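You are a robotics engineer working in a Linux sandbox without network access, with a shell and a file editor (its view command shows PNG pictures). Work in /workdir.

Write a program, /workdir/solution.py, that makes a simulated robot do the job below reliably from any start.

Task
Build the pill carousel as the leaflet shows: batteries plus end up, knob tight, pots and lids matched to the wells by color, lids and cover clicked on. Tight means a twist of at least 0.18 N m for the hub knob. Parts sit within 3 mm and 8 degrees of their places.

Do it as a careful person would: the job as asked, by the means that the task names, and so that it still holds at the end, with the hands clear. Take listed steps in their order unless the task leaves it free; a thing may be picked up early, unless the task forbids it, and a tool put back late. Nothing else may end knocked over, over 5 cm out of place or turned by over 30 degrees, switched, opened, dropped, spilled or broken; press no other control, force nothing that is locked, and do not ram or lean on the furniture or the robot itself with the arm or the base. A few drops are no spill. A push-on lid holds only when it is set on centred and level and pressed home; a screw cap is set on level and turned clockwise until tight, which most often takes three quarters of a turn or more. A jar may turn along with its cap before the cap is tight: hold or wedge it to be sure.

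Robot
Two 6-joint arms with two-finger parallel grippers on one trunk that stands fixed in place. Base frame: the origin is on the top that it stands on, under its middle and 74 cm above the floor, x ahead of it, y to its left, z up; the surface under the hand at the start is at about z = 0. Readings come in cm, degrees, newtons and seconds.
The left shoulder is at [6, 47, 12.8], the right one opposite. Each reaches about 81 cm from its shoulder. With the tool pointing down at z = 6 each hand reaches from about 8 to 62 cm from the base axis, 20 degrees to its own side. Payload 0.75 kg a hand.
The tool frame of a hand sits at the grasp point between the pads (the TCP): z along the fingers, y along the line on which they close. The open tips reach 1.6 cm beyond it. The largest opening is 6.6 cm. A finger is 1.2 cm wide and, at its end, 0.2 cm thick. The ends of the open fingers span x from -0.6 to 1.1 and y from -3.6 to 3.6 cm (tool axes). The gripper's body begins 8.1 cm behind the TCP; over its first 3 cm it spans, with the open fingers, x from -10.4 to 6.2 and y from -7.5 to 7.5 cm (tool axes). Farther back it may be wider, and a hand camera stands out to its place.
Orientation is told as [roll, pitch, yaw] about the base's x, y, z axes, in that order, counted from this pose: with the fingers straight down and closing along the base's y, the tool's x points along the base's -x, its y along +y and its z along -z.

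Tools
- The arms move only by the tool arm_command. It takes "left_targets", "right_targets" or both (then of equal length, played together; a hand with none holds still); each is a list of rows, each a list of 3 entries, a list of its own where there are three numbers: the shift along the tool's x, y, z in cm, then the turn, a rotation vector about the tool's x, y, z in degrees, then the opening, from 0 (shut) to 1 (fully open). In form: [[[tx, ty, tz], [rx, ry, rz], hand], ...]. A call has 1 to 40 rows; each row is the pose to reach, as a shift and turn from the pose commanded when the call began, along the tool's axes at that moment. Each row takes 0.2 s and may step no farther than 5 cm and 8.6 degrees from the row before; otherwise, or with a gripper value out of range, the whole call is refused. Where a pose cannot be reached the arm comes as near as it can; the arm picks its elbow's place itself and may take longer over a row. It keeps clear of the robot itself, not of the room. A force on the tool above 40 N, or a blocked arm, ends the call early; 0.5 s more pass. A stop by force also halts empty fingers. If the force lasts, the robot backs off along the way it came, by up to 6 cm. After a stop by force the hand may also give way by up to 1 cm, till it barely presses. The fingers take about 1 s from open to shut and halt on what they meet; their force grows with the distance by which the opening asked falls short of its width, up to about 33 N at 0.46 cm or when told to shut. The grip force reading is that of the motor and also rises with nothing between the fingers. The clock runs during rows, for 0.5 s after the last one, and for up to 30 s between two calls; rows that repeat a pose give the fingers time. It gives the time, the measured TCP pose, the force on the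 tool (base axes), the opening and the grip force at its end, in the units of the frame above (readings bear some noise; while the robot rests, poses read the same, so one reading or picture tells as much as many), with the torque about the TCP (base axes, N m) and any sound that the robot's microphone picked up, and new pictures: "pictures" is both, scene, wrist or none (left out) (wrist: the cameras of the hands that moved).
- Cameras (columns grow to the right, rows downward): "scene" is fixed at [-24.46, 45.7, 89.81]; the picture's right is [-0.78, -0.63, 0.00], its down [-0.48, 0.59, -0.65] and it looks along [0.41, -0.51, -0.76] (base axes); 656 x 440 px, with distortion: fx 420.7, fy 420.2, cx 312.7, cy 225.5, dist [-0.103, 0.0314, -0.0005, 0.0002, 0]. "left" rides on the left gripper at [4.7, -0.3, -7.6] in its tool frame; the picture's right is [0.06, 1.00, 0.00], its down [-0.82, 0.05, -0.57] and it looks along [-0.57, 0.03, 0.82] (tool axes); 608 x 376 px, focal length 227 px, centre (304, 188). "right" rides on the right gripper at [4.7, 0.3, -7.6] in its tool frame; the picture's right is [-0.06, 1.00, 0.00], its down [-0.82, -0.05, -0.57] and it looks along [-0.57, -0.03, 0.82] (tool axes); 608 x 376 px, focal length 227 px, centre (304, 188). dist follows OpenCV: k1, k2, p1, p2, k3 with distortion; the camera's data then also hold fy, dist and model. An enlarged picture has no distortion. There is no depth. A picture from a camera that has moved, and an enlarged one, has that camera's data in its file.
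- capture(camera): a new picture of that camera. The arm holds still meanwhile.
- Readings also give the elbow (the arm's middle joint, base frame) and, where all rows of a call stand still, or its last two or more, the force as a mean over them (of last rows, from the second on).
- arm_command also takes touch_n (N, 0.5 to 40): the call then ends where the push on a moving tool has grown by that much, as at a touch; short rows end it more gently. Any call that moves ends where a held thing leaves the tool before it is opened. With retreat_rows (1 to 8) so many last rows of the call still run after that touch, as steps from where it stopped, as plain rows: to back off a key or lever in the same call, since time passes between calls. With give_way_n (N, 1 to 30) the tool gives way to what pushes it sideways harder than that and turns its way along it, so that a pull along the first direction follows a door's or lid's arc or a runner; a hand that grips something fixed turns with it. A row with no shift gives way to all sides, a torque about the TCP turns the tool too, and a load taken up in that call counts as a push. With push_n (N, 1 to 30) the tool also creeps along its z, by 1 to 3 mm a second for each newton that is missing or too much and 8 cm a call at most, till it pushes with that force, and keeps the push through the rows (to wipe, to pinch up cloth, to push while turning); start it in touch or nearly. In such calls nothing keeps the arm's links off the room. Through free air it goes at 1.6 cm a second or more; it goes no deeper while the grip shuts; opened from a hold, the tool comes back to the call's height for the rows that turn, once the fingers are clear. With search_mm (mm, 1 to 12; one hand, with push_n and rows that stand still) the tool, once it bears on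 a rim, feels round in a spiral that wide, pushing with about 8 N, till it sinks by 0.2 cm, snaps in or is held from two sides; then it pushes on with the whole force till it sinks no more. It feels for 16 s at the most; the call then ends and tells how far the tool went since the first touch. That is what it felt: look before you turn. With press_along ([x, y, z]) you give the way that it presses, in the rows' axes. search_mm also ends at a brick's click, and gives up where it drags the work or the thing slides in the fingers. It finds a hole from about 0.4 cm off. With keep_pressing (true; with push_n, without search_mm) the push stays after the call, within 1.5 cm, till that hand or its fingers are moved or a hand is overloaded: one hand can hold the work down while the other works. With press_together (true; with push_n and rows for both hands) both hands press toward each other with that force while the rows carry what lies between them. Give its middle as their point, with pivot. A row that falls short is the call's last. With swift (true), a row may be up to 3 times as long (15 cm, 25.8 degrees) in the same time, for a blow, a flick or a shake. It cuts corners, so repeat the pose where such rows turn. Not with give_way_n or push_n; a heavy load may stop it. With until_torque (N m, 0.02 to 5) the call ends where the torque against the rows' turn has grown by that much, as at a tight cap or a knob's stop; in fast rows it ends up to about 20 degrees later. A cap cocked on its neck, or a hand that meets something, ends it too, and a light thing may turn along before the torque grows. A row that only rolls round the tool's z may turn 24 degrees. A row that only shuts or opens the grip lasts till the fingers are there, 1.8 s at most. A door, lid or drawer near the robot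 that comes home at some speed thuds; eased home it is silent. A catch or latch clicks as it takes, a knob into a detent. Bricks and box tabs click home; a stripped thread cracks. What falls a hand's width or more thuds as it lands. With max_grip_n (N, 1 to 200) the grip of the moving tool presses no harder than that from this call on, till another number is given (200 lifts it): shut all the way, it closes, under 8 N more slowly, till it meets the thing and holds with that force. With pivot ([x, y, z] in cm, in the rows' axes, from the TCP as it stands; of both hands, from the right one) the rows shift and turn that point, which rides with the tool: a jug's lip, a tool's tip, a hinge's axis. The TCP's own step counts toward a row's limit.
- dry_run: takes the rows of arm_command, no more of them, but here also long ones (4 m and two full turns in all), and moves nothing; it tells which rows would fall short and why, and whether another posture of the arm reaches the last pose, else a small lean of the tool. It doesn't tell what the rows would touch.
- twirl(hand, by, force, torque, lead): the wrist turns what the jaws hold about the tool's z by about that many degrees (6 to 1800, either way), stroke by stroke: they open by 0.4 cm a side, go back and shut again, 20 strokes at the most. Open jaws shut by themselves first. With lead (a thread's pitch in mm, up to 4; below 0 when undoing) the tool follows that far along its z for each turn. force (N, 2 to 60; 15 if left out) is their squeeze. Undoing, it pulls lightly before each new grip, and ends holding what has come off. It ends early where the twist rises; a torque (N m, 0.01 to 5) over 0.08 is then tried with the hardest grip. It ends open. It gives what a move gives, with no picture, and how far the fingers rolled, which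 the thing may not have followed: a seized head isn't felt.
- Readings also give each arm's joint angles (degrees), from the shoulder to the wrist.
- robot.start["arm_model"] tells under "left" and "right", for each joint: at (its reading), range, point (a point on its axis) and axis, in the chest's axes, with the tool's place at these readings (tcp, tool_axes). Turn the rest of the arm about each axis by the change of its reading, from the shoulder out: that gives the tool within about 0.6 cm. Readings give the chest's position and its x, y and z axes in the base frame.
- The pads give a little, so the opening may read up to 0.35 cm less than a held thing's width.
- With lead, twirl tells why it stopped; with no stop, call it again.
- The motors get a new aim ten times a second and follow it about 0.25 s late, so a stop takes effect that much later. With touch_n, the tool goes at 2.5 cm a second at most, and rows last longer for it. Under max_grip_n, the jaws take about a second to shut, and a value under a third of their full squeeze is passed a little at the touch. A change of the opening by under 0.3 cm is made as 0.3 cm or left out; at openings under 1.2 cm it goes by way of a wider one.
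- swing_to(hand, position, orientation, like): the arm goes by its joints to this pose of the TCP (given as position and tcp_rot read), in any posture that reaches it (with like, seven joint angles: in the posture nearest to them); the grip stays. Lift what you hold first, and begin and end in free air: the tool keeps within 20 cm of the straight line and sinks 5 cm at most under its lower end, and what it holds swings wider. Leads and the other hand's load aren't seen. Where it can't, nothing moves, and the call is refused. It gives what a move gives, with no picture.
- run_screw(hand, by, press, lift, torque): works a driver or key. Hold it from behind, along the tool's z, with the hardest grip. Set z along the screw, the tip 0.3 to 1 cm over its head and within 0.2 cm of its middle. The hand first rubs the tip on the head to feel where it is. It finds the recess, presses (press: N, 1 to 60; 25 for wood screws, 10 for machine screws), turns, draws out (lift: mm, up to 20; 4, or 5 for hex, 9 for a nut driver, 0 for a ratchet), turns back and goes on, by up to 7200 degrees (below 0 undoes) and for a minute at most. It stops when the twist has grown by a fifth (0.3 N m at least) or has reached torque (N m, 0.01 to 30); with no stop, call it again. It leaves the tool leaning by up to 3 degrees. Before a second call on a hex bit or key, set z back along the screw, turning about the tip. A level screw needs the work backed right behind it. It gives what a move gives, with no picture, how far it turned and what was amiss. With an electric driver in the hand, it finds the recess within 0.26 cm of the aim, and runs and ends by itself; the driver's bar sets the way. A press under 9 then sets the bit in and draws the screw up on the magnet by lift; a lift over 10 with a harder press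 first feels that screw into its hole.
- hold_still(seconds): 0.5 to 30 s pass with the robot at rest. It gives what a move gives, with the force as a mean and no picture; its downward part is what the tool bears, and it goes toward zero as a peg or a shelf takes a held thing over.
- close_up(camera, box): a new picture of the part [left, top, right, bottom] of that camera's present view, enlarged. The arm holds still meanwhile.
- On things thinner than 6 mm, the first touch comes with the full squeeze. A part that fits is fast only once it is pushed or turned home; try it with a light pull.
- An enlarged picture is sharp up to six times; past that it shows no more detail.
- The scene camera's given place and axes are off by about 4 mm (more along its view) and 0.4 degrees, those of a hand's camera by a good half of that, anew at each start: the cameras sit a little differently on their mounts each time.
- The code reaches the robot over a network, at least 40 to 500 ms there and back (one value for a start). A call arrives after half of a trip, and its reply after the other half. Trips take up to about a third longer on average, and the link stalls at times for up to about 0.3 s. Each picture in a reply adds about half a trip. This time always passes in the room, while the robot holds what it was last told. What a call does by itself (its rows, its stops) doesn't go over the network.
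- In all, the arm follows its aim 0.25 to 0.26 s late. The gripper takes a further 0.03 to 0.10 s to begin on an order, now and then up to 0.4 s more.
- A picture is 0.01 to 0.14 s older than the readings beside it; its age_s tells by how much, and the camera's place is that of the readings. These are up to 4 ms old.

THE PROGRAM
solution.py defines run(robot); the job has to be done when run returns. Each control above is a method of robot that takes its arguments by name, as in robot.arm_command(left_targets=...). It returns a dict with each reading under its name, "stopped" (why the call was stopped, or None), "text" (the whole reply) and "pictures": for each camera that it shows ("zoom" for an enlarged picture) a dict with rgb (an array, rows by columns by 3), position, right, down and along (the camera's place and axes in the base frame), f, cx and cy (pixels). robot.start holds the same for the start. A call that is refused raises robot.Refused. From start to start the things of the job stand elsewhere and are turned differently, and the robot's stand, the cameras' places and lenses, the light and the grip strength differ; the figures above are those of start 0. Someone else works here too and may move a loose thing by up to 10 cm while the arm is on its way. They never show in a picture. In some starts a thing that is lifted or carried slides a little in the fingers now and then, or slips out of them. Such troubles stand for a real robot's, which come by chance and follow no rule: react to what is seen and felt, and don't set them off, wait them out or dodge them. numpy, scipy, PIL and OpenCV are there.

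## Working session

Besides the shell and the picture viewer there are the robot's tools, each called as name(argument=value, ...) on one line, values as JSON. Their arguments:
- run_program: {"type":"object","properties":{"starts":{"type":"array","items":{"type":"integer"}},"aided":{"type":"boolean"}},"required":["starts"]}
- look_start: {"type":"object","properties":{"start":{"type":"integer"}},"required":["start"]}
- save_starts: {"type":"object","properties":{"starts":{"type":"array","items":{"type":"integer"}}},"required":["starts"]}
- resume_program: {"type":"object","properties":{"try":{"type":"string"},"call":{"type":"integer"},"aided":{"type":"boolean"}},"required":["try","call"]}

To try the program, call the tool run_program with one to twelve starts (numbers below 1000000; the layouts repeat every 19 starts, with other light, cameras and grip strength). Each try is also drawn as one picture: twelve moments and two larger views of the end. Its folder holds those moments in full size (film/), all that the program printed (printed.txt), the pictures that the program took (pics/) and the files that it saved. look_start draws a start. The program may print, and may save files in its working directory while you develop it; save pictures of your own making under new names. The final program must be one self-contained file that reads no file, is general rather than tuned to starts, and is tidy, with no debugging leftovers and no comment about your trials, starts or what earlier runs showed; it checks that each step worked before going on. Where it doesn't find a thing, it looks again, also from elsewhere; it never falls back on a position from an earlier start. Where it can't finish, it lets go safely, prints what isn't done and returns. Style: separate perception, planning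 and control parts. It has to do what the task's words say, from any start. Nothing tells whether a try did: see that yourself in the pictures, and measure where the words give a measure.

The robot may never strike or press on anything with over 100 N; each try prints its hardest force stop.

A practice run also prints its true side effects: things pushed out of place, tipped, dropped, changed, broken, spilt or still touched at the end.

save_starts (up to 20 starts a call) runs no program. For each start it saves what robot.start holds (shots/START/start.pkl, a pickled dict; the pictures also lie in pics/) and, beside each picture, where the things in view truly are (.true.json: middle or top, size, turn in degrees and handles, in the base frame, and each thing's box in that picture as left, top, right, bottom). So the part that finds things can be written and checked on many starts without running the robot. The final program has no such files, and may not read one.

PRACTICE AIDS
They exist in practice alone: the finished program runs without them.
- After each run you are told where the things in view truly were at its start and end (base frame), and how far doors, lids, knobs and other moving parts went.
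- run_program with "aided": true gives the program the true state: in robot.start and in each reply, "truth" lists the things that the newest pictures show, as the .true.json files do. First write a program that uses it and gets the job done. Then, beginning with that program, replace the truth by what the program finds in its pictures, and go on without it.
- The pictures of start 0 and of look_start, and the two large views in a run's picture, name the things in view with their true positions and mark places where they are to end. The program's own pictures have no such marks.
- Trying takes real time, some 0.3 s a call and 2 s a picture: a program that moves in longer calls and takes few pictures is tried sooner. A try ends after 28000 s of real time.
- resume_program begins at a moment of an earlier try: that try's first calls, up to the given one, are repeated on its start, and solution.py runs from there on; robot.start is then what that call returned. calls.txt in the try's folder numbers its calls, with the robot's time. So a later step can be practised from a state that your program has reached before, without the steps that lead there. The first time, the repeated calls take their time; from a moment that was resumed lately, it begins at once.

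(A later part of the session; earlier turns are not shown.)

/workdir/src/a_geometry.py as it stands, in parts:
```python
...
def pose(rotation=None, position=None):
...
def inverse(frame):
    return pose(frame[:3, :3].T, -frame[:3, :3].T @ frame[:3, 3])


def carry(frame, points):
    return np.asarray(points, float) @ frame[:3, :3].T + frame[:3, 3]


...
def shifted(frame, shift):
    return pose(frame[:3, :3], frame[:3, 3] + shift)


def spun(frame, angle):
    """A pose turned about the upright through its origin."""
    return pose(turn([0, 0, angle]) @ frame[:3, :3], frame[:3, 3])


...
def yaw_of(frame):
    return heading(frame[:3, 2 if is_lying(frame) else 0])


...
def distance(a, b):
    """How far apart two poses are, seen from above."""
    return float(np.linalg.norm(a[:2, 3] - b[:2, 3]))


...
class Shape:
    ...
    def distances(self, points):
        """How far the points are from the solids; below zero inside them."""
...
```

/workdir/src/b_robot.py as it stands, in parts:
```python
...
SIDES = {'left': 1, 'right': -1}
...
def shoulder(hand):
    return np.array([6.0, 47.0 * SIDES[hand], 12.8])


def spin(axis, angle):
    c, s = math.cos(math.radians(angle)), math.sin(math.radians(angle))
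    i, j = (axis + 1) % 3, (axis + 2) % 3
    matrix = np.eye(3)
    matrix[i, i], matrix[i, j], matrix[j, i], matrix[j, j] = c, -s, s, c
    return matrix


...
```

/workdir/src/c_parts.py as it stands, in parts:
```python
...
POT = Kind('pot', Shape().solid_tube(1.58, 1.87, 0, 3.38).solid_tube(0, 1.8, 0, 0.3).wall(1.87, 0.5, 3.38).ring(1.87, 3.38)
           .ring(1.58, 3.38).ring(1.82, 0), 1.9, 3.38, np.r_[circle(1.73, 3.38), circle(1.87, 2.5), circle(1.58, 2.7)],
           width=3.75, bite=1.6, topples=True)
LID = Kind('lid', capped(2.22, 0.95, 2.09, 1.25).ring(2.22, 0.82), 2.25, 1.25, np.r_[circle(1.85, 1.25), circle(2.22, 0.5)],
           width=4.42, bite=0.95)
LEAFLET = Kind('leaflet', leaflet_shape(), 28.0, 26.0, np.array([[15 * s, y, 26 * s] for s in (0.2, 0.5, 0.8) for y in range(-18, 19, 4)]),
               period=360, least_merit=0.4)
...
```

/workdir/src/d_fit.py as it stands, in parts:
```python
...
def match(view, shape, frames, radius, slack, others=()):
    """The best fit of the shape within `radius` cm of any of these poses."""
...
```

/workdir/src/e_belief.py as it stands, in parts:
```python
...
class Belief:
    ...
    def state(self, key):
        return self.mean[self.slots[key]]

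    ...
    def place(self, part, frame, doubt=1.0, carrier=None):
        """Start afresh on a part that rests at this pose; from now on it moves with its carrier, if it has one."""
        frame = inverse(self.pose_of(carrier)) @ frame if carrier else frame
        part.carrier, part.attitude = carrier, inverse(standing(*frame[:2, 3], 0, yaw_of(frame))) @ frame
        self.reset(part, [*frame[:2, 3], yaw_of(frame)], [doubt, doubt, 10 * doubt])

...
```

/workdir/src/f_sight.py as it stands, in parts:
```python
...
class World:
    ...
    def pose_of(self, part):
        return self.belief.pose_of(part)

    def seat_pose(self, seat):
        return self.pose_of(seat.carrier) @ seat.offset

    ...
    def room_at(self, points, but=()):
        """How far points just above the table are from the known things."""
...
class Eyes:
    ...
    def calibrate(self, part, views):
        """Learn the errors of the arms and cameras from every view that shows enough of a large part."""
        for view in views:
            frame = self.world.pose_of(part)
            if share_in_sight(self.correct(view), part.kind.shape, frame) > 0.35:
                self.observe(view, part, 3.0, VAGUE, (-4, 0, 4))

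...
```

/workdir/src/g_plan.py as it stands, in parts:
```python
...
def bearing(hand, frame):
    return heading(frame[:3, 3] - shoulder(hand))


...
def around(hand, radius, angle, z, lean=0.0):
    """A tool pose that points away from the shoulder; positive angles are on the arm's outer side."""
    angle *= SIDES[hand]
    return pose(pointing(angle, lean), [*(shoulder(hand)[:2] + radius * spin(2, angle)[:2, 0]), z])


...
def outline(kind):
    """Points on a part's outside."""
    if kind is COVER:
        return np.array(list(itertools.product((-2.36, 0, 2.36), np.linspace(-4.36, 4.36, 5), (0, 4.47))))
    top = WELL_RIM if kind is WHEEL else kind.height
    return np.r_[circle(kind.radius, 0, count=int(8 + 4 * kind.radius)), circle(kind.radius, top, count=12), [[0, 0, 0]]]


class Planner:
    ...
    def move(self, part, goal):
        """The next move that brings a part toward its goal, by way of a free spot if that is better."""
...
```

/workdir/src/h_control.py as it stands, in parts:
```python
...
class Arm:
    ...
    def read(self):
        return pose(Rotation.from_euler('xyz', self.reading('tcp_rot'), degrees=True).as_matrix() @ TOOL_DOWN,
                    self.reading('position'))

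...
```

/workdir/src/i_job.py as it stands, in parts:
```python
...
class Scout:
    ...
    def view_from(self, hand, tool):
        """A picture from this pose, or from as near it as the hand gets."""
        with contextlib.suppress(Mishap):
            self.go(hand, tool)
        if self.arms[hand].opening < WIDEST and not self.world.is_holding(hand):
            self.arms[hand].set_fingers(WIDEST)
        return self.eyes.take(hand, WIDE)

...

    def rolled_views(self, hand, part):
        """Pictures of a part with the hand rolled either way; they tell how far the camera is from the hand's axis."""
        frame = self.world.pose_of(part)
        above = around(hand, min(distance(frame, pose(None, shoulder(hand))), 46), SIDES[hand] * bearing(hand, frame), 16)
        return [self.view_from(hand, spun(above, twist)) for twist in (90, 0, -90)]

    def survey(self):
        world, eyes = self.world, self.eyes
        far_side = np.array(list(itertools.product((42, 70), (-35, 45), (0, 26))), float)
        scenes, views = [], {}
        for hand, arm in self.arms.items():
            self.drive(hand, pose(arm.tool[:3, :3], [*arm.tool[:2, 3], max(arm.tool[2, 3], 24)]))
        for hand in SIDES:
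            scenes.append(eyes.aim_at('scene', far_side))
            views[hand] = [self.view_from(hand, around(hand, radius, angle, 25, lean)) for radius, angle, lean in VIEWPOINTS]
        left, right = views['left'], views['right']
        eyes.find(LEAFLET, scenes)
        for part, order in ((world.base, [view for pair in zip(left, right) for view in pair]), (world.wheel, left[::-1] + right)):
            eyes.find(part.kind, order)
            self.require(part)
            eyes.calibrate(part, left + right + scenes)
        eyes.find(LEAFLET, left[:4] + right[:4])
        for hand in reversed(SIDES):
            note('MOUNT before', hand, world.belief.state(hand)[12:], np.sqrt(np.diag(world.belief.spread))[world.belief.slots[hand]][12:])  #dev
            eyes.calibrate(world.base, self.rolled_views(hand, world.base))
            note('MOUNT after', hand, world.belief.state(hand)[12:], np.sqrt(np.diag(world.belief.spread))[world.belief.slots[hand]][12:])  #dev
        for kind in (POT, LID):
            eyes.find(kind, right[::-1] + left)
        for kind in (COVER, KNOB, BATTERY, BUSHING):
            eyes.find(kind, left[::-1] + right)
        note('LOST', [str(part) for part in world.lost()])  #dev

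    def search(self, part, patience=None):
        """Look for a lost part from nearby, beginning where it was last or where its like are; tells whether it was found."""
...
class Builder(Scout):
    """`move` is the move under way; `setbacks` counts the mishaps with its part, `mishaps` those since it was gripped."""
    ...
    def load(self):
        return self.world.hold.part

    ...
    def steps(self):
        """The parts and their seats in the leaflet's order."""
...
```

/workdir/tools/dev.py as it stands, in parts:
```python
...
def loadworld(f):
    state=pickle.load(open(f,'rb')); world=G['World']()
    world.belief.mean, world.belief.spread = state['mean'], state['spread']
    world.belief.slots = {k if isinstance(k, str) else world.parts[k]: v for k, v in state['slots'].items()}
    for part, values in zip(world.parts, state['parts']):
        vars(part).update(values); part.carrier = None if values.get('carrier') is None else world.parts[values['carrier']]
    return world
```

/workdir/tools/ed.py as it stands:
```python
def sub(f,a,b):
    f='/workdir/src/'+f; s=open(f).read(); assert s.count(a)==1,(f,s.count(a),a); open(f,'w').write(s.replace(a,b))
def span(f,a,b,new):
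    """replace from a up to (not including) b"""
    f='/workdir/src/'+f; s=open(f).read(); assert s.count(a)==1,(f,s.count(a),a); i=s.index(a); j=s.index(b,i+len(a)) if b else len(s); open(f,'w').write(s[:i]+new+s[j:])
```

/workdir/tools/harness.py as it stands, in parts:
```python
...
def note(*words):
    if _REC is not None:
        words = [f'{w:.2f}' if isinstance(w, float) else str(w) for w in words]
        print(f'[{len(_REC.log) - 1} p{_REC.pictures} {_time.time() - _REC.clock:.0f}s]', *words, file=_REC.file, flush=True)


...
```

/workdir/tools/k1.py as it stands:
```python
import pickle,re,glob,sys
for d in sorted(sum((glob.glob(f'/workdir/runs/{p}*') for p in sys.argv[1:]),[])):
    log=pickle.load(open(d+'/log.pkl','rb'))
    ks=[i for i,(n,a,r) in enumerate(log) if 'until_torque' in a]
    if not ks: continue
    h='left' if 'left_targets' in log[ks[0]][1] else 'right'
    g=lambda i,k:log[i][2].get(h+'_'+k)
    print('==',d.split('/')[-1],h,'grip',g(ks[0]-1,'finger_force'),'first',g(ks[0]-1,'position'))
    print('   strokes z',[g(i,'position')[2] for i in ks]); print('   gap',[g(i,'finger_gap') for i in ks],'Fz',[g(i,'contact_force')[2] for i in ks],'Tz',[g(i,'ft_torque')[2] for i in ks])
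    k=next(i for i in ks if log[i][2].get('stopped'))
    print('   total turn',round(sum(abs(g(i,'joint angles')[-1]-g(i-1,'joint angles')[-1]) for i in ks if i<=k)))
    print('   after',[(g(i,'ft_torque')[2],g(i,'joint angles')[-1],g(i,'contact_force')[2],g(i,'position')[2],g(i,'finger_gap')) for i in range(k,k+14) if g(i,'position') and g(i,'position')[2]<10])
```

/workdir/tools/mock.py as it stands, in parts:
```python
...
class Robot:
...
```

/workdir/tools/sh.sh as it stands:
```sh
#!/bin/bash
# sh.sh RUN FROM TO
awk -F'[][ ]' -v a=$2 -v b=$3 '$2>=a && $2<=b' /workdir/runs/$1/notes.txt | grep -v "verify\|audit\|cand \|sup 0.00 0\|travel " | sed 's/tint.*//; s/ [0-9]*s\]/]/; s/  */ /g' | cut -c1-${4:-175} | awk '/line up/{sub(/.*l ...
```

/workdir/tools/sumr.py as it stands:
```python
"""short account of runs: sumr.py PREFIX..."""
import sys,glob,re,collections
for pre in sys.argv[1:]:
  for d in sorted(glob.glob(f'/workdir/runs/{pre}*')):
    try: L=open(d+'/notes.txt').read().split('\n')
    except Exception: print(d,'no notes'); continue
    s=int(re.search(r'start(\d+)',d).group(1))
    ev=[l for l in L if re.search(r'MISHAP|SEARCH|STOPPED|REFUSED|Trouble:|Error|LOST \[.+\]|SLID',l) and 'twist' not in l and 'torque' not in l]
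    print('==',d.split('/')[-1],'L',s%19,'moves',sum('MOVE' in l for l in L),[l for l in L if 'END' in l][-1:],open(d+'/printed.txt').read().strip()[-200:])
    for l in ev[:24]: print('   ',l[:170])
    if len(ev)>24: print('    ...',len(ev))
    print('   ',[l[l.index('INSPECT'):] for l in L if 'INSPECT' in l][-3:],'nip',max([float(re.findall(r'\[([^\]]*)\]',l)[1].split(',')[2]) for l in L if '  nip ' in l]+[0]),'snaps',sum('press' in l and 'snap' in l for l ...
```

run_program(starts=[26,110,100,121,140,113])

```text
start 26: the program ran to its end; ended at 1311 s after 592 calls; force stops 0; side effects: none; picture: runs/032_start26/film.png
truly, at the start (base frame, cm): carousel base middle [37.3, -4.5, 3.5], turned 0.0 degrees; battery middle [19.0, 19.3, 2.5], turned -99.0 degrees; battery middle [24.0, 33.4, 2.5], turned 130.0 degrees; pill pot middle [18.6, -15.4, 1.7], turned 45.0 degrees; pill pot middle [18.9, -55.3, 1.7], turned 101.0 degrees; pill pot middle [30.2, -42.0, 1.7], turned -94.0 degrees; pill pot middle [10.1, -32.4, 1.7], turned 167.0 degrees; pill pot middle [31.7, -28.7, 1.7], turned -84.0 degrees; pill pot middle [22.5, -33.4, 1.7], turned 59.0 degrees; pill pot middle [24.8, -22.5, 1.7], turned 146.0 degrees; brass bushing middle [31.5, 45.8, 1.9], turned 5.0 degrees; day wheel middle [41.0, 23.5, 1.8], turned -65.0 degrees; pill pot lid middle [42.1, -54.0, 0.6], turned -100.0 degrees; pill pot lid middle [48.0, -33.3, 0.6], turned -104.0 degrees; pill pot lid middle [42.6, -22.2, 0.6], turned -89.0 degrees; pill pot lid middle [39.0, -42.8, 0.6], turned -94.0 degrees
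truly, at the end (base frame, cm): carousel base middle [37.2, -4.5, 3.5], turned 0.0 degrees; pill pot middle [33.8, -9.4, 4.5], turned 88.0 degrees; pill pot middle [27.8, -1.5, 4.5], turned -78.0 degrees; pill pot middle [31.3, 2.8, 4.5], turned -148.0 degrees; pill pot middle [36.9, 2.8, 4.5], turned -84.0 degrees; pill pot middle [40.3, -1.6, 4.5], turned 58.0 degrees; pill pot middle [38.9, -7.0, 4.5], turned 82.0 degrees; brass bushing middle [34.1, -3.0, 4.3], turned -51.0 degrees; day wheel middle [34.0, -3.0, 4.2], turned -1.0 degrees; pill pot lid middle [33.8, -9.4, 5.9], turned -114.0 degrees; pill pot lid middle [29.0, -6.8, 5.9], turned 1.0 degrees; pill pot lid middle [27.8, -1.5, 5.9], turned -44.0 degrees; pill pot lid middle [31.3, 2.8, 5.9], turned -49.0 degrees; pill pot lid middle [36.9, 2.8, 5.9], turned -98.0 degrees; pill pot lid middle [40.3, -1.6, 5.9], turned 104.0 degrees; pill pot lid middle [38.9, -7.0, 5.9], turned 22.0 degrees
The carousel is built.

start 110: the program ran to its end; ended at 1513 s after 689 calls; force stops 0; side effects: none; picture: runs/032_start110/film.png
truly, at the start (base frame, cm): carousel base middle [28.2, 9.4, 3.5], turned -90.0 degrees; battery middle [15.6, 56.1, 2.5], turned 102.0 degrees; battery middle [10.5, 33.9, 2.5], turned 132.0 degrees; pill pot middle [11.2, -4.5, 1.7], turned 140.0 degrees; pill pot middle [10.7, -27.0, 1.7], turned -7.0 degrees; pill pot middle [27.4, -26.0, 1.7], turned -75.0 degrees; pill pot middle [8.1, -19.6, 1.7], turned 64.0 degrees; pill pot middle [22.2, -12.5, 1.7], turned -67.0 degrees; pill pot middle [15.2, -12.3, 1.7], turned -2.0 degrees; pill pot middle [30.6, -14.0, 1.7], turned -11.0 degrees; brass bushing middle [12.5, 26.9, 1.9], turned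 -78.0 degrees; day wheel middle [35.2, 40.2, 1.8], turned -69.0 degrees; pill pot lid middle [21.6, -36.6, 0.6], turned 0.0 degrees; pill pot lid middle [52.0, -15.9, 0.6], turned -126.0 degrees; pill pot lid middle [40.3, -9.8, 0.6], turned -92.0 degrees; pill pot lid middle [38.4, -27.0, 0.6], turned -77.0 degrees
truly, at the end (base frame, cm): carousel base middle [28.0, 9.8, 3.5], turned -89.0 degrees; pill pot middle [23.1, 13.1, 4.5], turned 80.0 degrees; pill pot middle [25.5, 18.0, 4.5], turned 39.0 degrees; pill pot middle [30.9, 19.3, 4.5], turned -31.0 degrees; pill pot middle [35.2, 15.9, 4.5], turned 109.0 degrees; pill pot middle [35.3, 10.3, 4.5], turned -52.0 degrees; pill pot middle [31.0, 6.8, 4.5], turned 29.0 degrees; pill pot middle [25.6, 8.0, 4.5], turned 18.0 degrees; day wheel middle [29.5, 13.0, 4.2], turned -90.0 degrees; pill pot lid middle [23.1, 13.1, 5.9], turned 31.0 degrees; pill pot lid middle [25.5, 18.0, 5.9], turned -112.0 degrees; pill pot lid middle [30.9, 19.3, 5.9], turned -2.0 degrees; pill pot lid middle [35.2, 15.9, 5.9], turned -16.0 degrees; pill pot lid middle [35.3, 10.3, 5.9], turned -77.0 degrees; pill pot lid middle [31.0, 6.8, 5.9], turned -93.0 degrees; pill pot lid middle [25.6, 8.0, 5.9], turned 12.0 degrees
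The carousel is built.

start 100: the program ran to its end; ended at 1207 s after 584 calls; force stops 0; side effects: none; picture: runs/032_start100/film.png
truly, at the start (base frame, cm): carousel base middle [37.6, -5.8, 3.5], turned 87.0 degrees; battery middle [24.1, 43.3, 2.5], turned 3.0 degrees; battery middle [17.9, 35.4, 2.5], turned -162.0 degrees; pill pot middle [25.1, -26.7, 1.7], turned 163.0 degrees; pill pot middle [28.1, -47.8, 1.7], turned -58.0 degrees; pill pot middle [31.6, -39.6, 1.7], turned -86.0 degrees; pill pot middle [22.8, -38.4, 1.7], turned 3.0 degrees; pill pot middle [31.2, -32.0, 1.7], turned -83.0 degrees; pill pot middle [6.0, -18.7, 1.7], turned -108.0 degrees; pill pot middle [31.0, -26.0, 1.7], turned -90.0 degrees; brass bushing middle [21.1, -16.6, 1.9], turned 76.0 degrees; day wheel middle [39.1, 25.6, 1.8], turned -61.0 degrees; pill pot lid middle [36.9, -50.4, 0.6], turned 46.0 degrees; pill pot lid middle [53.5, -31.2, 0.6], turned -113.0 degrees; pill pot lid middle [36.8, -23.7, 0.6], turned 92.0 degrees; pill pot lid middle [38.0, -41.9, 0.6], turned -92.0 degrees
truly, at the end (base frame, cm): carousel base middle [37.5, -5.9, 3.5], turned 86.0 degrees; pill pot middle [42.2, -9.2, 4.5], turned 161.0 degrees; pill pot middle [39.6, -14.2, 4.5], turned -59.0 degrees; pill pot middle [34.2, -15.2, 4.5], turned -9.0 degrees; pill pot middle [30.0, -11.7, 4.5], turned 32.0 degrees; pill pot middle [30.0, -6.2, 4.5], turned -54.0 degrees; pill pot middle [34.4, -2.8, 4.5], turned -76.0 degrees; pill pot middle [39.8, -4.1, 4.5], turned -62.0 degrees; day wheel middle [35.8, -9.0, 4.2], turned 89.0 degrees; pill pot lid middle [42.2, -9.2, 5.9], turned 104.0 degrees; pill pot lid middle [39.6, -14.2, 5.9],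 turned -57.0 degrees; pill pot lid middle [34.2, -15.2, 5.9], turned 16.0 degrees; pill pot lid middle [30.0, -11.7, 5.9], turned -4.0 degrees; pill pot lid middle [30.0, -6.2, 5.9], turned 40.0 degrees; pill pot lid middle [34.4, -2.8, 5.9], turned 80.0 degrees; pill pot lid middle [39.8, -4.1, 5.9], turned 10.0 degrees
The carousel is built.

start 121: the program ran to its end; ended at 1326 s after 620 calls; force stops 0; side effects: none; picture: runs/032_start121/film.png
truly, at the start (base frame, cm): carousel base middle [37.3, -4.5, 3.5], turned 0.0 degrees; battery middle [19.0, 19.3, 2.5], turned -99.0 degrees; battery middle [24.0, 33.4, 2.5], turned 130.0 degrees; pill pot middle [18.6, -15.4, 1.7], turned 45.0 degrees; pill pot middle [19.0, -55.3, 1.7], turned 101.0 degrees; pill pot middle [30.3, -42.0, 1.7], turned -94.0 degrees; pill pot middle [10.2, -32.4, 1.7], turned 167.0 degrees; pill pot middle [31.7, -28.7, 1.7], turned -84.0 degrees; pill pot middle [22.5, -33.4, 1.7], turned 59.0 degrees; pill pot middle [24.8, -22.5, 1.7], turned 146.0 degrees; brass bushing middle [31.5, 45.8, 1.9], turned 5.0 degrees; day wheel middle [41.0, 23.5, 1.8], turned -65.0 degrees; pill pot lid middle [42.1, -54.0, 0.6], turned -100.0 degrees; pill pot lid middle [48.0, -33.3, 0.6], turned -104.0 degrees; pill pot lid middle [42.6, -22.2, 0.6], turned -89.0 degrees; pill pot lid middle [39.1, -42.8, 0.6], turned -94.0 degrees
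truly, at the end (base frame, cm): carousel base middle [37.2, -4.2, 3.5], turned -2.0 degrees; pill pot middle [33.9, -8.9, 4.5], turned 87.0 degrees; pill pot middle [28.9, -6.4, 4.5], turned -155.0 degrees; pill pot middle [28.0, -0.9, 4.5], turned -95.0 degrees; pill pot middle [31.6, 3.3, 4.5], turned -179.0 degrees; pill pot middle [37.2, 3.1, 4.5], turned 4.0 degrees; pill pot middle [40.4, -1.4, 4.5], turned 58.0 degrees; pill pot middle [39.0, -6.7, 4.5], turned 99.0 degrees; brass bushing middle [34.1, -2.6, 4.3], turned -47.0 degrees; day wheel middle [34.2, -2.6, 4.2], turned -2.0 degrees; pill pot lid middle [33.9, -8.9, 5.9], turned -116.0 degrees; pill pot lid middle [28.9, -6.4, 5.9], turned -60.0 degrees; pill pot lid middle [28.0, -0.9, 5.9], turned -46.0 degrees; pill pot lid middle [31.6, 3.3, 5.9], turned -50.0 degrees; pill pot lid middle [37.2, 3.1, 5.9], turned -103.0 degrees; pill pot lid middle [40.4, -1.4, 5.9], turned 118.0 degrees
The carousel is built.

start 140: the program ran to its end; ended at 1181 s after 596 calls; force stops 0; side effects: none; picture: runs/032_start140/film.png
truly, at the start (base frame, cm): carousel base middle [37.3, -4.5, 3.5], turned 0.0 degrees; battery middle [19.0, 19.3, 2.5], turned -99.0 degrees; battery middle [24.0, 33.4, 2.5], turned 130.0 degrees; pill pot middle [18.6, -15.4, 1.7], turned 45.0 degrees; pill pot middle [18.9, -55.3, 1.7], turned 101.0 degrees; pill pot middle [30.2, -42.0, 1.7], turned -94.0 degrees; pill pot middle [10.1, -32.4, 1.7], turned 167.0 degrees; pill pot middle [31.7, -28.7, 1.7], turned -84.0 degrees; pill pot middle [22.5, -33.4, 1.7], turned 59.0 degrees; pill pot middle [24.8, -22.5, 1.7], turned 146.0 degrees; brass bushing middle [31.5, 45.8, 1.9], turned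 5.0 degrees; day wheel middle [41.0, 23.5, 1.8], turned -65.0 degrees; pill pot lid middle [42.1, -54.0, 0.6], turned -100.0 degrees; pill pot lid middle [48.0, -33.3, 0.6], turned -104.0 degrees; pill pot lid middle [42.6, -22.2, 0.6], turned -89.0 degrees; pill pot lid middle [39.0, -42.8, 0.6], turned -94.0 degrees
truly, at the end (base frame, cm): carousel base middle [37.3, -4.5, 3.5], turned 0.0 degrees; pill pot middle [34.1, -9.2, 4.5], turned 90.0 degrees; pill pot middle [29.1, -6.9, 4.5], turned -152.0 degrees; pill pot middle [27.9, -1.4, 4.5], turned -77.0 degrees; pill pot middle [31.3, 2.9, 4.5], turned 14.0 degrees; pill pot middle [36.9, 3.0, 4.5], turned -85.0 degrees; pill pot middle [40.3, -1.4, 4.5], turned 58.0 degrees; pill pot middle [39.2, -6.8, 4.5], turned 86.0 degrees; brass bushing middle [34.2, -2.9, 4.3], turned -57.0 degrees; day wheel middle [34.2, -2.8, 4.2], turned 0.0 degrees; pill pot lid middle [34.1, -9.2, 5.9], turned -85.0 degrees; pill pot lid middle [29.1, -6.9, 5.9], turned -58.0 degrees; pill pot lid middle [27.9, -1.4, 5.9], turned -43.0 degrees; pill pot lid middle [31.3, 2.9, 5.9], turned -48.0 degrees; pill pot lid middle [36.9, 3.0, 5.9], turned -96.0 degrees; pill pot lid middle [40.3, -1.4, 5.9], turned 90.0 degrees
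The carousel is built.

start 113: the program ran to its end; ended at 1229 s after 592 calls; force stops 0; side effects: none; picture: runs/032_start113/film.png
truly, at the start (base frame, cm): carousel base middle [27.7, -0.4, 3.5], turned 168.0 degrees; battery middle [21.6, 37.2, 2.5], turned 169.0 degrees; battery middle [9.2, 18.7, 2.5], turned 112.0 degrees; pill pot middle [6.6, -9.4, 1.7], turned 34.0 degrees; pill pot middle [30.7, -48.7, 1.7], turned -61.0 degrees; pill pot middle [20.5, -38.3, 1.7], turned 85.0 degrees; pill pot middle [25.1, -19.9, 1.7], turned -171.0 degrees; pill pot middle [28.1, -29.7, 1.7], turned -74.0 degrees; pill pot middle [17.2, -25.7, 1.7], turned 121.0 degrees; pill pot middle [31.2, -21.7, 1.7], turned -106.0 degrees; brass bushing middle [33.6, 47.6, 1.9], turned 137.0 degrees; day wheel middle [41.0, 28.5, 1.8], turned -65.0 degrees; pill pot lid middle [38.7, -45.4, 0.6], turned 177.0 degrees; pill pot lid middle [55.8, -25.4, 0.6], turned 83.0 degrees; pill pot lid middle [40.4, -19.1, 0.6], turned -106.0 degrees; pill pot lid middle [32.1, -37.7, 0.6], turned -153.0 degrees
truly, at the end (base frame, cm): carousel base middle [27.7, 0.0, 3.5], turned 170.0 degrees; pill pot middle [31.7, 4.3, 4.5], turned 51.0 degrees; pill pot middle [36.1, 1.0, 4.5], turned 3.0 degrees; pill pot middle [36.2, -4.5, 4.5], turned 73.0 degrees; pill pot middle [31.9, -8.2, 4.5], turned -139.0 degrees; pill pot middle [24.0, -2.0, 4.5], turned 95.0 degrees; pill pot middle [26.2, 3.0, 4.5], turned 1.0 degrees; brass bushing middle [30.5, -1.9, 4.3], turned 81.0 degrees; day wheel middle [30.4, -1.9, 4.2], turned 168.0 degrees; pill pot lid middle [31.7, 4.3, 5.9], turned -74.0 degrees; pill pot lid middle [36.2, 1.0, 6.1], turned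 149.0 degrees; pill pot lid middle [36.2, -4.5, 6.1], turned -86.0 degrees; pill pot lid middle [31.9, -8.2, 5.9], turned -150.0 degrees; pill pot lid middle [26.5, -7.0, 5.9], turned -102.0 degrees; pill pot lid middle [24.0, -2.0, 5.9], turned -172.0 degrees; pill pot lid middle [26.2, 3.0, 5.9], turned -6.0 degrees
The carousel is built.
```

```bash
cd /workdir && python tools/sumr.py 032; for d in runs/032_*; do echo $d; grep MOUNT $d/notes.txt | sed 's/.*MOUNT//'; python - $d <<'E'
import sys,re,numpy as np
hand=None; ys={'left':[],'right':[]}
for l in open(sys.argv[1]+'/notes.txt'):
    if 'MOVE' in l: hand='left' if ' left ' in l else 'right'
    m=re.search(r'in hand .*moved \[([^\]]*)\]',l)
    if m: ys[hand].append([float(v) for v in m.group(1).split()])
for h,v in ys.items(): print('  ',h,np.round(np.median(v,0),2),np.round(np.std(v,0),2))
E
done; cd tools; python k1.py 032 | grep -v after
```

```text
== 032_start100 L 5 moves 23 ['[584 p121 1177s] END cpu 113.66'] The carousel is built.
    [294 p67 598s] MISHAP the fingers missed the yellow pot 
    [296 p67 600s] SEARCH yellow pot [ 31.43 -39.64]
    ['INSPECT [] [-0.11 -0.02  2.79]'] nip 0.56 snaps 8 forces [('17', 8), ('2', 1)]
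== 032_start110 L 15 moves 30 ['[689 p135 1455s] END cpu 169.84'] The carousel is built.
    [181 p50 406s] MISHAP the left arm fell short 
    [185 p51 413s] MISHAP the knob is not where it was 
    [186 p51 415s] SEARCH knob [19.27 40.43]
    ['INSPECT [] [-0.01  0.02 -1.23]'] nip 0.48 snaps 8 forces [('17', 8), ('2', 1)]
== 032_start113 L 18 moves 21 ['[592 p119 1229s] END cpu 122.94'] The carousel is built.
    [491 p103 1017s]    in hand red lid sup 0.57 279 SLID pos [ 0.18 -0.01  2.03] moved [ 0.06 -0.01  0.15] [-0.34  8.75  0.1 ] tint [358.12   0.74   0.34]
    [491 p103 1017s] MISHAP the red lid has slid in the fingers 
    ['INSPECT [] [ 0.05  0.07 -1.02]'] nip 0.52 snaps 7 forces [('17', 7), ('2', 1), ('22', 1)]
== 032_start121 L 7 moves 25 ['[620 p125 1285s] END cpu 189.96'] The carousel is built.
    ['INSPECT [] [-0.01  0.04 -0.71]'] nip 0.61 snaps 8 forces [('17', 8), ('22', 3), ('2', 1)]
== 032_start140 L 7 moves 23 ['[596 p121 1171s] END cpu 123.83'] The carousel is built.
    ['INSPECT [] [0.04 0.11 0.33]'] nip 0.5 snaps 8 forces [('17', 8), ('2', 1), ('22', 1)]
== 032_start26 L 7 moves 23 ['[592 p121 1206s] END cpu 123.51'] The carousel is built.
    ['INSPECT [] [-0.03  0.02 -1.  ]'] nip 0.51 snaps 8 forces [('17', 8), ('2', 1)]
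runs/032_start100
 before right [-0.02  0.    0.   -0.   -0.03 -0.01] [0.2  0.2  0.2  0.16 0.17 0.16]
 after right [-0.03 -0.02  0.   -0.04 -0.06 -0.  ] [0.15 0.15 0.2  0.07 0.07 0.14]
 before left [-0.06 -0.02  0.01  0.08 -0.12  0.03] [0.19 0.2  0.2  0.14 0.13 0.14]
 after left [-0.11 -0.02  0.    0.19 -0.07 -0.05] [0.15 0.17 0.2  0.07 0.07 0.13]
   left [-0.01  0.01 -0.06] [0.04 0.01 0.09]
   right [-0.07 -0.02 -0.05] [0.07 0.02 0.14]
runs/032_start110
 before right [-0.01 -0.02  0.    0.04 -0.02  0.03] [0.2  0.2  0.2  0.16 0.17 0.16]
 after right [ 0.02 -0.01  0.01  0.05 -0.06  0.04] [0.17 0.18 0.2  0.08 0.09 0.16]
 before left [ 0.03 -0.05  0.01 -0.07 -0.12 -0.09] [0.18 0.2  0.2  0.12 0.11 0.11]
 after left [-0.01  0.22 -0.01  0.15 -0.02 -0.07] [0.12 0.14 0.2  0.06 0.06 0.1 ]
   left [-0.02  0.01  0.06] [0.09 0.02 0.09]
   right [ 0.   -0.03  0.03] [0.08 0.01 0.07]
runs/032_start113
 before right [ 0.02 -0.02 -0.    0.05 -0.    0.08] [0.2  0.2  0.2  0.15 0.16 0.16]
 after right [-0.13 -0.06 -0.    0.01  0.02  0.14] [0.15 0.13 0.2  0.06 0.07 0.14]
 before left [-0.04  0.02  0.01 -0.04 -0.04  0.12] [0.19 0.2  0.2  0.14 0.13 0.13]
 after left [-0.06 -0.07 -0.   -0.04  0.03  0.13] [0.13 0.15 0.2  0.07 0.07 0.11]
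   left [0.01 0.08 0.08] [0.07 0.01 0.06]
   right [ 0.05 -0.02  0.11] [0.06 0.03 0.08]
runs/032_start121
 before right [0. 0. 0. 0. 0. 0.] [0.2  0.2  0.2  0.17 0.17 0.17]
 after right [-0.11 -0.21  0.   -0.18 -0.04  0.02] [0.17 0.17 0.2  0.09 0.1  0.17]
 before left [ 0.04  0.02 -0.02 -0.01  0.13 -0.12] [0.19 0.2  0.2  0.13 0.1  0.12]
 after left [ 0.02 -0.02 -0.    0.08  0.06 -0.26] [0.18 0.2  0.2  0.13 0.09 0.12]
   left [ 0.08 -0.12 -0.1 ] [0.1  0.04 0.14]
   right [-0.01 -0.11 -0.12] [0.07 0.03 0.15]
runs/032_start140
 before right [-0.04 -0.08  0.03  0.28 -0.23  0.14] [0.2  0.2  0.2  0.15 0.15 0.15]
 after right [-0.17 -0.05 -0.    0.34  0.07  0.09] [0.14 0.14 0.2  0.06 0.07 0.13]
 before left [-0.12  0.02 -0.01  0.03  0.05  0.03] [0.19 0.2  0.2  0.14 0.11 0.12]
 after left [-0.15 -0.   -0.    0.05  0.01 -0.04] [0.19 0.2  0.2  0.14 0.11 0.12]
   left [ 0.04 -0.04 -0.04] [0.04 0.04 0.08]
   right [ 0.02 -0.06 -0.13] [0.06 0.02 0.09]
runs/032_start26
 before right [-0.04 -0.07  0.03  0.23 -0.21  0.11] [0.2  0.2  0.2  0.15 0.15 0.15]
 after right [-0.1  -0.22 -0.    0.    0.    0.09] [0.14 0.14 0.2  0.06 0.07 0.13]
 before left [-0.06  0.01 -0.01  0.14  0.02  0.24] [0.19 0.2  0.2  0.15 0.13 0.13]
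 after left [-0.1  -0.01 -0.01  0.17  0.01  0.18] [0.19 0.2  0.2  0.15 0.13 0.12]
   left [ 0.07 -0.2  -0.07] [0.04 0.06 0.08]
   right [-0.03 -0.04 -0.12] [0.07 0.03 0.1 ]
== 032_start100 right grip 24.8 first [35.87, -8.59, 8.8]
   strokes z [8.74, 8.64, 8.6, 8.51, 8.42, 8.27, 8.0, 8.21]
   gap [3.15, 3.27, 3.19, 3.23, 3.27, 3.19, 3.31, 3.15] Fz [-0.1, -0.4, 0.1, 0.2, 0.2, 0.0, -2.5, 1.2] Tz [0.13, 0.17, 0.1, 0.17, 0.15, 0.11, 0.14, -0.37]
   total turn 2149
== 032_start110 left grip 29.7 first [29.75, 13.32, 8.95]
   strokes z [8.88, 8.87, 8.55, 8.8, 8.47, 8.27, 8.48, 8.19]
   gap [3.16, 3.31, 3.19, 3.3, 3.21, 3.28, 3.24, 3.19] Fz [-0.5, -0.2, -0.8, 1.6, 0.0, 0.0, 1.1, 0.3] Tz [0.1, 0.15, 0.13, 0.15, 0.2, 0.15, 0.12, -0.44]
   total turn 2152
== 032_start113 left grip 32.6 first [29.97, -2.65, 8.84]
   strokes z [8.78, 8.9, 8.69, 8.36, 8.25, 8.52, 8.42, 7.76]
   gap [3.24, 3.17, 3.31, 3.19, 3.24, 3.26, 3.19, 3.31] Fz [-2.6, -1.6, 0.1, -0.2, 0.2, -2.0, -0.5, -0.3] Tz [0.14, 0.13, 0.14, 0.18, 0.13, 0.11, 0.13, -0.28]
   total turn 2149
== 032_start121 right grip 32.8 first [34.7, -3.04, 9.1]
   strokes z [8.98, 9.01, 8.85, 8.85, 8.59, 8.55, 8.44, 8.49]
   gap [3.23, 3.26, 3.18, 3.31, 3.17, 3.22, 3.23, 3.2] Fz [1.2, 0.0, 0.1, 1.0, -0.2, 0.1, 0.0, 2.0] Tz [0.1, 0.1, 0.08, 0.09, 0.1, 0.08, 0.07, -0.28]
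   total turn 2176
== 032_start140 right grip 32.8 first [34.77, -2.95, 8.69]
   strokes z [8.58, 8.53, 8.46, 8.28, 8.3, 8.18, 8.16, 7.9]
   gap [3.17, 3.31, 3.16, 3.28, 3.22, 3.23, 3.29, 3.16] Fz [1.1, 0.3, -0.5, -0.8, 0.0, 0.0, 0.0, 1.5] Tz [0.14, 0.08, 0.1, 0.15, 0.11, 0.09, 0.12, -0.24]
   total turn 2154
== 032_start26 right grip 32.9 first [34.72, -3.09, 8.73]
   strokes z [8.67, 8.65, 8.55, 8.53, 8.34, 8.3, 8.21, 8.19]
   gap [3.23, 3.25, 3.18, 3.3, 3.16, 3.26, 3.21, 3.17] Fz [-0.3, -0.6, 1.5, -0.5, 0.0, 0.5, 0.3, -0.4] Tz [0.12, 0.11, 0.1, 0.1, 0.09, 0.09, 0.14, -0.37]
   total turn 2170
```

```bash
cd /workdir && cat > /tmp/s.py <<'E'
import pickle,re,sys,glob
for d in ['032_start113','028_start95','028_start98','028_start101','028_start110','027_start90']:
    log=pickle.load(open(f'/workdir/runs/{d}/log.pkl','rb'))
    notes={}
    for l in open(f'/workdir/runs/{d}/notes.txt'):
        m=re.match(r'\[(\d+) p\d+ \d+s\]\s*(.*)',l)
        if m: notes.setdefault(int(m.group(1)),[]).append(m.group(2))
    part=None; print('==',d)
    for i,(n,a,r) in enumerate(log):
        h=re.findall(r'heard:.*',r.get('text',''))
        if h and not any('press' in t for t in notes.get(i,[])): print('  ',i,part,h,n,[t[:110] for t in notes.get(i,[])][:3], '| prev',[t[:90] for t in notes.get(i-1,[])][:1])
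        for t in notes.get(i,[]):
            if t.startswith('MOVE'): part=t[5:t.index('cost')]
E
python /tmp/s.py; tools/sh.sh 032_start110 174 200 150
```

```text
== 032_start113
   429 yellow lid right  ['heard: snap'] arm_command ['dip moved [ 0.01 -0.07 -0.14  0.17  0.35 -0.  ]'] | prev ['slide off [ 0.14  0.03 -0.13] F [6.7, 9.3, 0.7]']
== 028_start95
   597 purple lid right  ['heard: snap'] arm_command ['dip moved [-0.01 -0.11  0.03  0.11  0.08 -0.03]'] | prev ['line up 1 [0.07 0.06]']
== 028_start98
   610 purple lid right  ['heard: snap'] arm_command ['dip moved [ 0.01 -0.2   0.25 -0.08 -0.62  0.  ]'] | prev ['line up 1 [-0.12 -0.02]']
== 028_start101
   666 blue lid left  ['heard: snap'] arm_command ['dip moved [-0.01 -0.05  0.42  0.2  -0.54 -0.03]'] | prev ['line up 1 [0.06 0.06]']
== 028_start110
   657 pink lid right  ['heard: snap'] arm_command ['dip moved [-0.01 -0.05 -0.41  0.12  0.43 -0.04]'] | prev ['line up 3 [0.02 0.02]']
== 027_start90
   535 red lid right  ['heard: snap'] arm_command ['dip moved [ 0.04 -0.57  0.24 -0.12  0.4   0.05]'] | prev ['slide off [ 0.05 -0.02 -0.62] F [8.2, 23.9, 1.1]']
[174 p48] slide off [-0.01 0.08 0.2 ] F [-1.9, 4.4, -3.2]
[175 p49] observe base left sup 0.74 89 miss [ 0.09 0.02 -0.16] [-0.2 -0.39 1.65] sur 1.41 now [ 30.5 12.65 -89.84] 
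[175 p49] seated wheel sup 0.65 1654 True [-0.1 0.02 -0.1 ] 0.11
[175 p49] FITTED wheel [ 0.08 -0.09 0. ] 0.12
[175 p49] CHECKPOINT 175 knob
[175 p49] MOVE knob left cost 5.22 lean -0.00 twist -3.69 -5.29 play 0.90 0.90 stop None
[178 p50] observe knob left sup 0.63 94 miss [-0.02 0. -0.12] [-0.11 0.16 -0. ] sur 0.56 now [19.27 40.43 -0.05] 
[180 p50] slide off [ 0.04 -0.02 -0.06] F [2.7, 0.2, -1.6]
      LU  0 [ 0.09 -0.04]
[181 p50] MISHAP the left arm fell short 
[182 p50] slide off [-0.38 0.14 -0.18] F [4.3, 0.7, -1.7]
[182 p50] MOVE knob left cost 7.51 lean -0.00 twist 11.29 -5.29 play 0.90 0.90 stop None
[185 p51] observe knob left sup 0.05 98 miss [-1.26 0.94 -0. ] [ 0.01 -0.01 -0. ] sur inf now [19.27 40.43 -0.05] 
[185 p51] MISHAP the knob is not where it was 
[186 p51] slide off [0.13 0.03 0.01] F [2.0, 1.7, -0.8]
[186 p51] SEARCH knob [19.27 40.43]
[189 p52] found knob [16.54 34.59 -0.01] sup 0.68 [300. 0.05 0.19]
[189 p52] MOVE knob left cost 1.77 lean -0.00 twist 4.65 -5.29 play 0.90 0.90 stop None
[191 p53] observe knob left sup 0.62 96 miss [ 0.05 -0.02 -0.11] [-0. 0.11 0. ] sur 0.51 now [16.57 34.59 -0.01] 
[193 p53] slide off [ 0.12 -0. 0.14] F [-0.3, 0.3, -1.6]
      LU  0 [0.06 0.06]
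[194 p53] slide off [ 0.02 -0.11 -0.07] F [0.7, -0.1, -0.8]
[195 p53] gripped knob gap 3.20 30.20 off [-0.06 -0.05 -0.05]
[197 p54] in hand knob sup 0.50 161 firm pos [-0.06 0.05 2.1 ] moved [-0.05 0.05 0.05] [-0. 0.3 -0. ] 
[197 p54] observe wheel left sup 0.45 714 miss [ 0.03 0. -0.14] [-0.43 0.54 -0.32] sur 3.42 now [ 0.08 -0.09 -0.07] 
[198 p54] slide off [-0.05 -0.04 -0.11] F [-3.5, 3.3, -3.2]
[199 p55] in hand knob sup 0.49 169 firm pos [-0.07 0.05 2.1 ] moved [-0.06 0.05 0.05] [-0.07 0.24 -0. ] 
[199 p55] observe wheel left sup 0.45 582 miss [ 0.02 -0.03 -0.15] [0.51 0.21 0.17] sur 3.31 now [ 0.08 -0.09 0.02] 
```

```bash
cd /workdir/tools && cat > /tmp/e.py <<'E'
from ed import *
f='i_job.py'
span(f,"        for hand in reversed(SIDES):","        for kind in (POT, LID):","""        for hand in reversed(SIDES):
            self.find_axis(hand)
""")
span(f,"    def rolled_views(self, hand, part):","    def survey(self):",'''    def find_axis(self, hand):
        """Look at a large part with the hand rolled either way; that tells how far the camera is from the hand's axis."""
        world, foot = self.world, pose(None, shoulder(hand))
        part = min((world.base, world.wheel), key=lambda part: distance(world.pose_of(part), foot))
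        frame = world.pose_of(part)
        above = around(hand, min(distance(frame, foot), 46), SIDES[hand] * bearing(hand, frame), 16)
        self.eyes.calibrate(part, [self.view_from(hand, spun(above, twist)) for twist in (90, 0, -90)])
        note('MOUNT', hand, world.belief.state(hand)[12:], np.sqrt(np.diag(world.belief.spread))[world.belief.slots[hand]][12:])  #dev

''')
E
PYTHONPATH=. python /tmp/e.py; cat dev.py | head -30; cat m3.py | head -60; grep -h -B1 -A6 "MISHAP the fingers missed\|is not where it was" ../runs/02[5-9]*/notes.txt ../runs/03*/notes.txt | grep "SEARCH\|found" | sed 's/.*\] \(SEARCH\|found\)/\1/; s/sup.*//' | paste - - | head -60
```

```text
import sys, json, glob, pickle, os, time
import numpy as np, cv2
from PIL import Image
np.set_printoptions(precision=2,suppress=True,linewidth=170)
def loadpic(path):
    path=path.replace('.png','').replace('.json','')
    j=json.load(open(path+'.json')); j['rgb']=np.array(Image.open(path+'.png').convert('RGB')); return j
import types
_m=types.ModuleType('src'); sys.modules['src']=_m; G=_m.__dict__
G['note']=lambda *a:None
def use(ns,letters='abcdefghij'):
    for f in sorted(glob.glob('/workdir/src/*.py')):
        if os.path.basename(f)[0] in letters: exec(compile(open(f).read(),f,'exec'),G)
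    ns.update({k:v for k,v in G.items() if not k.startswith('__')})
def draw(view,items,sc=2,others=(),r=12):
    im=cv2.resize(view.rgb,None,fx=sc,fy=sc,interpolation=cv2.INTER_CUBIC)
    cols=[(0,255,0),(255,0,255),(0,255,255),(255,255,0),(255,0,0)]
    for k,(shape,frame) in enumerate(items):
        _,px,_=G['visible_edges'](view,shape,frame,others)
        for u,v in px: cv2.circle(im,(int((u*sc-.5)*16),int((v*sc-.5)*16)),r,cols[k%5],-1,cv2.LINE_AA,4)
    return im
def label(im,t,y=14,x=3):
    im=np.ascontiguousarray(im); cv2.putText(im,t,(int(x),int(y)),0,.45,(0,0,0),3); cv2.putText(im,t,(int(x),int(y)),0,.45,(255,255,0),1); return im
def mont(ims,cols,out='/workdir/view/a.png'):
    h=max(i.shape[0] for i in ims); w=max(i.shape[1] for i in ims); rows=-(-len(ims)//cols)
    M=np.zeros((rows*h,cols*w,3),np.uint8)
    for k,i in enumerate(ims): M[k//cols*h:k//cols*h+i.shape[0],k%cols*w:k%cols*w+i.shape[1]]=i
    Image.fromarray(M).save(out)
def getviews(run):
    """views of a run; v.call is the call number"""
"""mock on the last checkpoint of survey runs: m3.py RUN..."""
from mock import *
for run in sys.argv[1:]:
    cks=sorted(glob.glob(f'/workdir/runs/{run}/ck_*.pkl'),key=lambda f:int(f.split('_')[-1][:-4]))
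    w=loadworld(cks[-1]); print('==',run,'L',int(run.split('start')[1])%19,'leaflet',w.belief.state(w.leaflet),flush=True)
    for p in w.lost():
        w.belief.place(p,standing(30,0)); w.belief.place(p,Planner(w).free_spots(p,'right' if p.colour else 'left')[-1]); p.state='loose'
    try: main(w)
    except Exception: traceback.print_exc()
    sys.stdout.flush()
SEARCH battery [ 7.89 31.85]	found battery [16.38 31.8   0.04] 
SEARCH cover [35.32 56.94]	found cover [  35.83   48.48 -178.29] 
SEARCH knob [19.27 40.47]	found knob [17.84 32.93 -0.02] 
SEARCH green pot [ 23.75 -36.07]	found green pot [ 29.38 -36.55   0.04] 
SEARCH cover [46.22 51.81]	found cover [41.46 58.49 63.8 ] 
SEARCH orange pot [17.89 -1.54]	found orange pot [11.44 -6.86  0.03] 
SEARCH cover [38.77 56.77]	found cover [44.89 54.97 93.1 ] 
SEARCH wheel [39.63 34.18]	found wheel [ 43.4   40.09 -61.26] 
SEARCH cover [24.48 46.52]	found cover [33.51 44.19 42.46] 
SEARCH battery [24.03 43.44]	found battery [24.43 36.49  0.07] 
SEARCH cover [38.72 56.64]	SEARCH battery [13.77 28.81]
found battery [18.02 21.33 -0.42] 	SEARCH knob [21.4  36.86]
found knob [27.3  38.85  0.01] 	SEARCH knob [18.07 29.91]
found knob [21.68 23.75 -0.03] 	SEARCH cover [46.24 51.77]
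found cover [40.24 47.16 60.21] 	SEARCH knob [33.76 -1.55]
SEARCH yellow pot [ 31.43 -39.64]	found yellow pot [ 37.24 -32.55   0.01] 
SEARCH knob [19.27 40.43]	found knob [16.54 34.59 -0.01] 
```

```bash
cd /workdir/tools && sed -n 1,40p mock.py | cut -c1-220; for d in ../runs/02[5-8]_* ../runs/032*; do s=${d##*start}; echo -n "$((s%19)):$(basename $d) "; done
```

```text
"""kinematic dry run of the job from a checkpoint: mock.py RUN [CALL]"""
from dev import *
import traceback
use(globals())
class Robot:
    class Refused(Exception): pass
    def __init__(s):
        s.start=pickle.load(open('/workdir/shots/0/start.pkl','rb')); s.r={k:v for k,v in s.start.items() if k!='pictures'}; s.r['text']=''; s.r['stopped']=None
        s.aim={h:pose(Rotation.from_euler('xyz',s.r[h+'_tcp_rot'],degrees=True).as_matrix()@TOOL_DOWN,s.r[h+'_position']) for h in SIDES}; s.calls=0; s.time=0; s.strokes=0
    def out(s,h,**k):
        q=joints_for(h,s.aim[h]); T=tool_at(h,q+0.46*gravity_load(h,q))
        s.r=dict(s.r,text='',stopped=None); s.r[h+'_position']=T[:3,3].tolist(); s.r[h+'_tcp_rot']=Rotation.from_matrix(T[:3,:3]@TOOL_DOWN).as_euler('xyz',degrees=True).tolist(); s.r[h+'_ft_torque']=[0,0,.5]; s.r.update(
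        return s.r
    def swing_to(s,hand,position,orientation,like):
        s.aim[hand]=pose(Rotation.from_euler('xyz',orientation,degrees=True).as_matrix()@TOOL_DOWN,position); return s.out(hand)
    def dry_run(s,**k): return {'text':''}
    def arm_command(s,**k):
        h='left' if 'left_targets' in k else 'right'; rows=k[h+'_targets']; assert 0<len(rows)<=40; last=np.eye(4)
        for t,r,g in rows:
            T=pose(turn(r),t); roll=abs(r[0])+abs(r[1])+np.abs(t).sum()<1e-6
            assert np.linalg.norm(T[:3,3]-last[:3,3])<=5 and angle_apart(T,last)<=(24 if roll else 8.6) and 0<=g<=1; last=T
        s.aim[h]=s.aim[h]@last; s.time+=.2*len(rows)+.5; extra={h+'_finger_gap':g*6.6 if g else (job.world.hold.part.kind.width-.12 if job.world.hold else 0)}
        if 'until_torque' in k:
            s.strokes+=1
            if s.strokes==7: extra['stopped']='torque'
        return s.out(h,**extra)
def main(ck,verbose=False,tweak=None):
    global job
    G['checkpoint']=lambda *a:None; G['_traceback']=traceback
    G['note']=lambda *w:print(*[f'{x:.1f}' if isinstance(x,float) else x for x in w]) if any(k in str(w[0]) for k in (('MOVE',) if verbose else ())+('MISHAP','tight','Trace','SEARCH','INSPECT')) else None
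    robot=Robot(); job=Builder(robot); w=loadworld(ck) if isinstance(ck,str) else ck
    for h in SIDES: w.belief.mean[w.belief.slots[h]]=0
    job.world=job.eyes.world=job.planner.world=w; job.eyes.belief=w.belief
    for a in job.arms.values(): a.belief=w.belief
    if tweak: tweak(w)
    e=job.eyes; e.take=lambda *a,**k:None; e.correct=lambda v:v; e.observe=lambda *a,**k:True; e.missing=lambda *a:[]; e.measure_hold=lambda *a:True
    e.measure_seated=lambda v,p:w.pose_of(p); job.fits_fingers=lambda kind:job.arm.opening==0
    press=Arm.press
    def fake(arm,point,force):
        if force>=17: job.link.sounds+='snap'
0:025_start57 1:025_start58 2:025_start59 3:025_start60 5:025_start62 9:025_start66 15:025_start72 17:025_start74 2:026_start59 2:027_start78 4:027_start80 6:027_start82 7:027_start83 8:027_start84 10:027_start86 11:027_start87 12:027_start88 13:027_start89 14:027_start90 16:027_start92 18:027_start94 5:028_start100 6:028_start101 9:028_start104 10:028_start105 11:028_start106 12:028_start107 15:028_start110 16:028_start111 17:028_start112 0:028_start95 1:028_start96 3:028_start98 5:032_start100 15:032_start110 18:032_start113 7:032_start121 7:032_start140 7:032_start26 
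```

```bash
cd /workdir/tools && cat > mc.py <<'E'
"""mc.py SEED RUN...: can the planner still take a part that has been moved?"""
import os; os.environ['OMP_NUM_THREADS']='1'
from mock import *
import re
rng=np.random.default_rng(int(sys.argv[1])); n=bad=0
for run in sys.argv[2:]:
    cks=[(int(m.group(1)),m.group(2)) for m in re.finditer(r'CHECKPOINT (\d+) (.*)',open(f'/workdir/runs/{run}/notes.txt').read())]
    for call,name in cks:
        if name in('knob down','all in') or (' ' in name and rng.random()>.35): continue
        for rep in range(2):
            w=loadworld(f'/workdir/runs/{run}/ck_{call}.pkl'); job=Builder(Robot()); job.world=job.planner.world=w
            part,seat=next((p,s) for p,s in job.steps() if p.state!='fitted')
            if part.state!='loose': break
            f0=w.pose_of(part)
            for _ in range(200):
                f=shifted(f0,rng.uniform(5,10)*spin(2,rng.uniform(0,360))[:,0])
                pts=carry(f,outline(part.kind)); room=w.room_at(pts,[part]).min()
                if room>0.8 and f[0,3]>3 and min(distance(f,pose(None,shoulder(h))) for h in SIDES)<56 and w.room_at(f[None,:3,3],[part])[0]>1: break
            else: continue
            w.belief.place(part,f); mv=job.planner.move(part,w.seat_pose(seat)); n+=1
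            if mv.cost==math.inf:
                bad+=1; print(run,call,part,'NO PLAN at',f[:2,3],round(yaw_of(f)),'room',round(room,1),'shoulder',[round(distance(f,pose(None,shoulder(h)))) for h in SIDES],'leaflet',round(LEAFLET.shape.distances(carry(inverse(w.pose_of(w.leaflet)),f[None,:3,3]))[0],1),flush=True)
print(n,bad)
E
(timeout 560 python mc.py 1 028_start95 028_start96 027_start78 028_start98 027_start80 032_start100 028_start101 032_start26 027_start84 028_start104 > /tmp/mc1.txt 2>&1 &) ; timeout 560 python mc.py 2 028_start105 028_start106 028_start107 027_start89 027_start90 032_start110 028_start111 028_start112 032_start113 > /tmp/mc2.txt 2>&1; cat /tmp/mc1.txt /tmp/mc2.txt
```

```text
184 0
```

```bash
sleep 45; cat /tmp/mc1.txt; pgrep -f mc.py
```

```text
10173
10175
```

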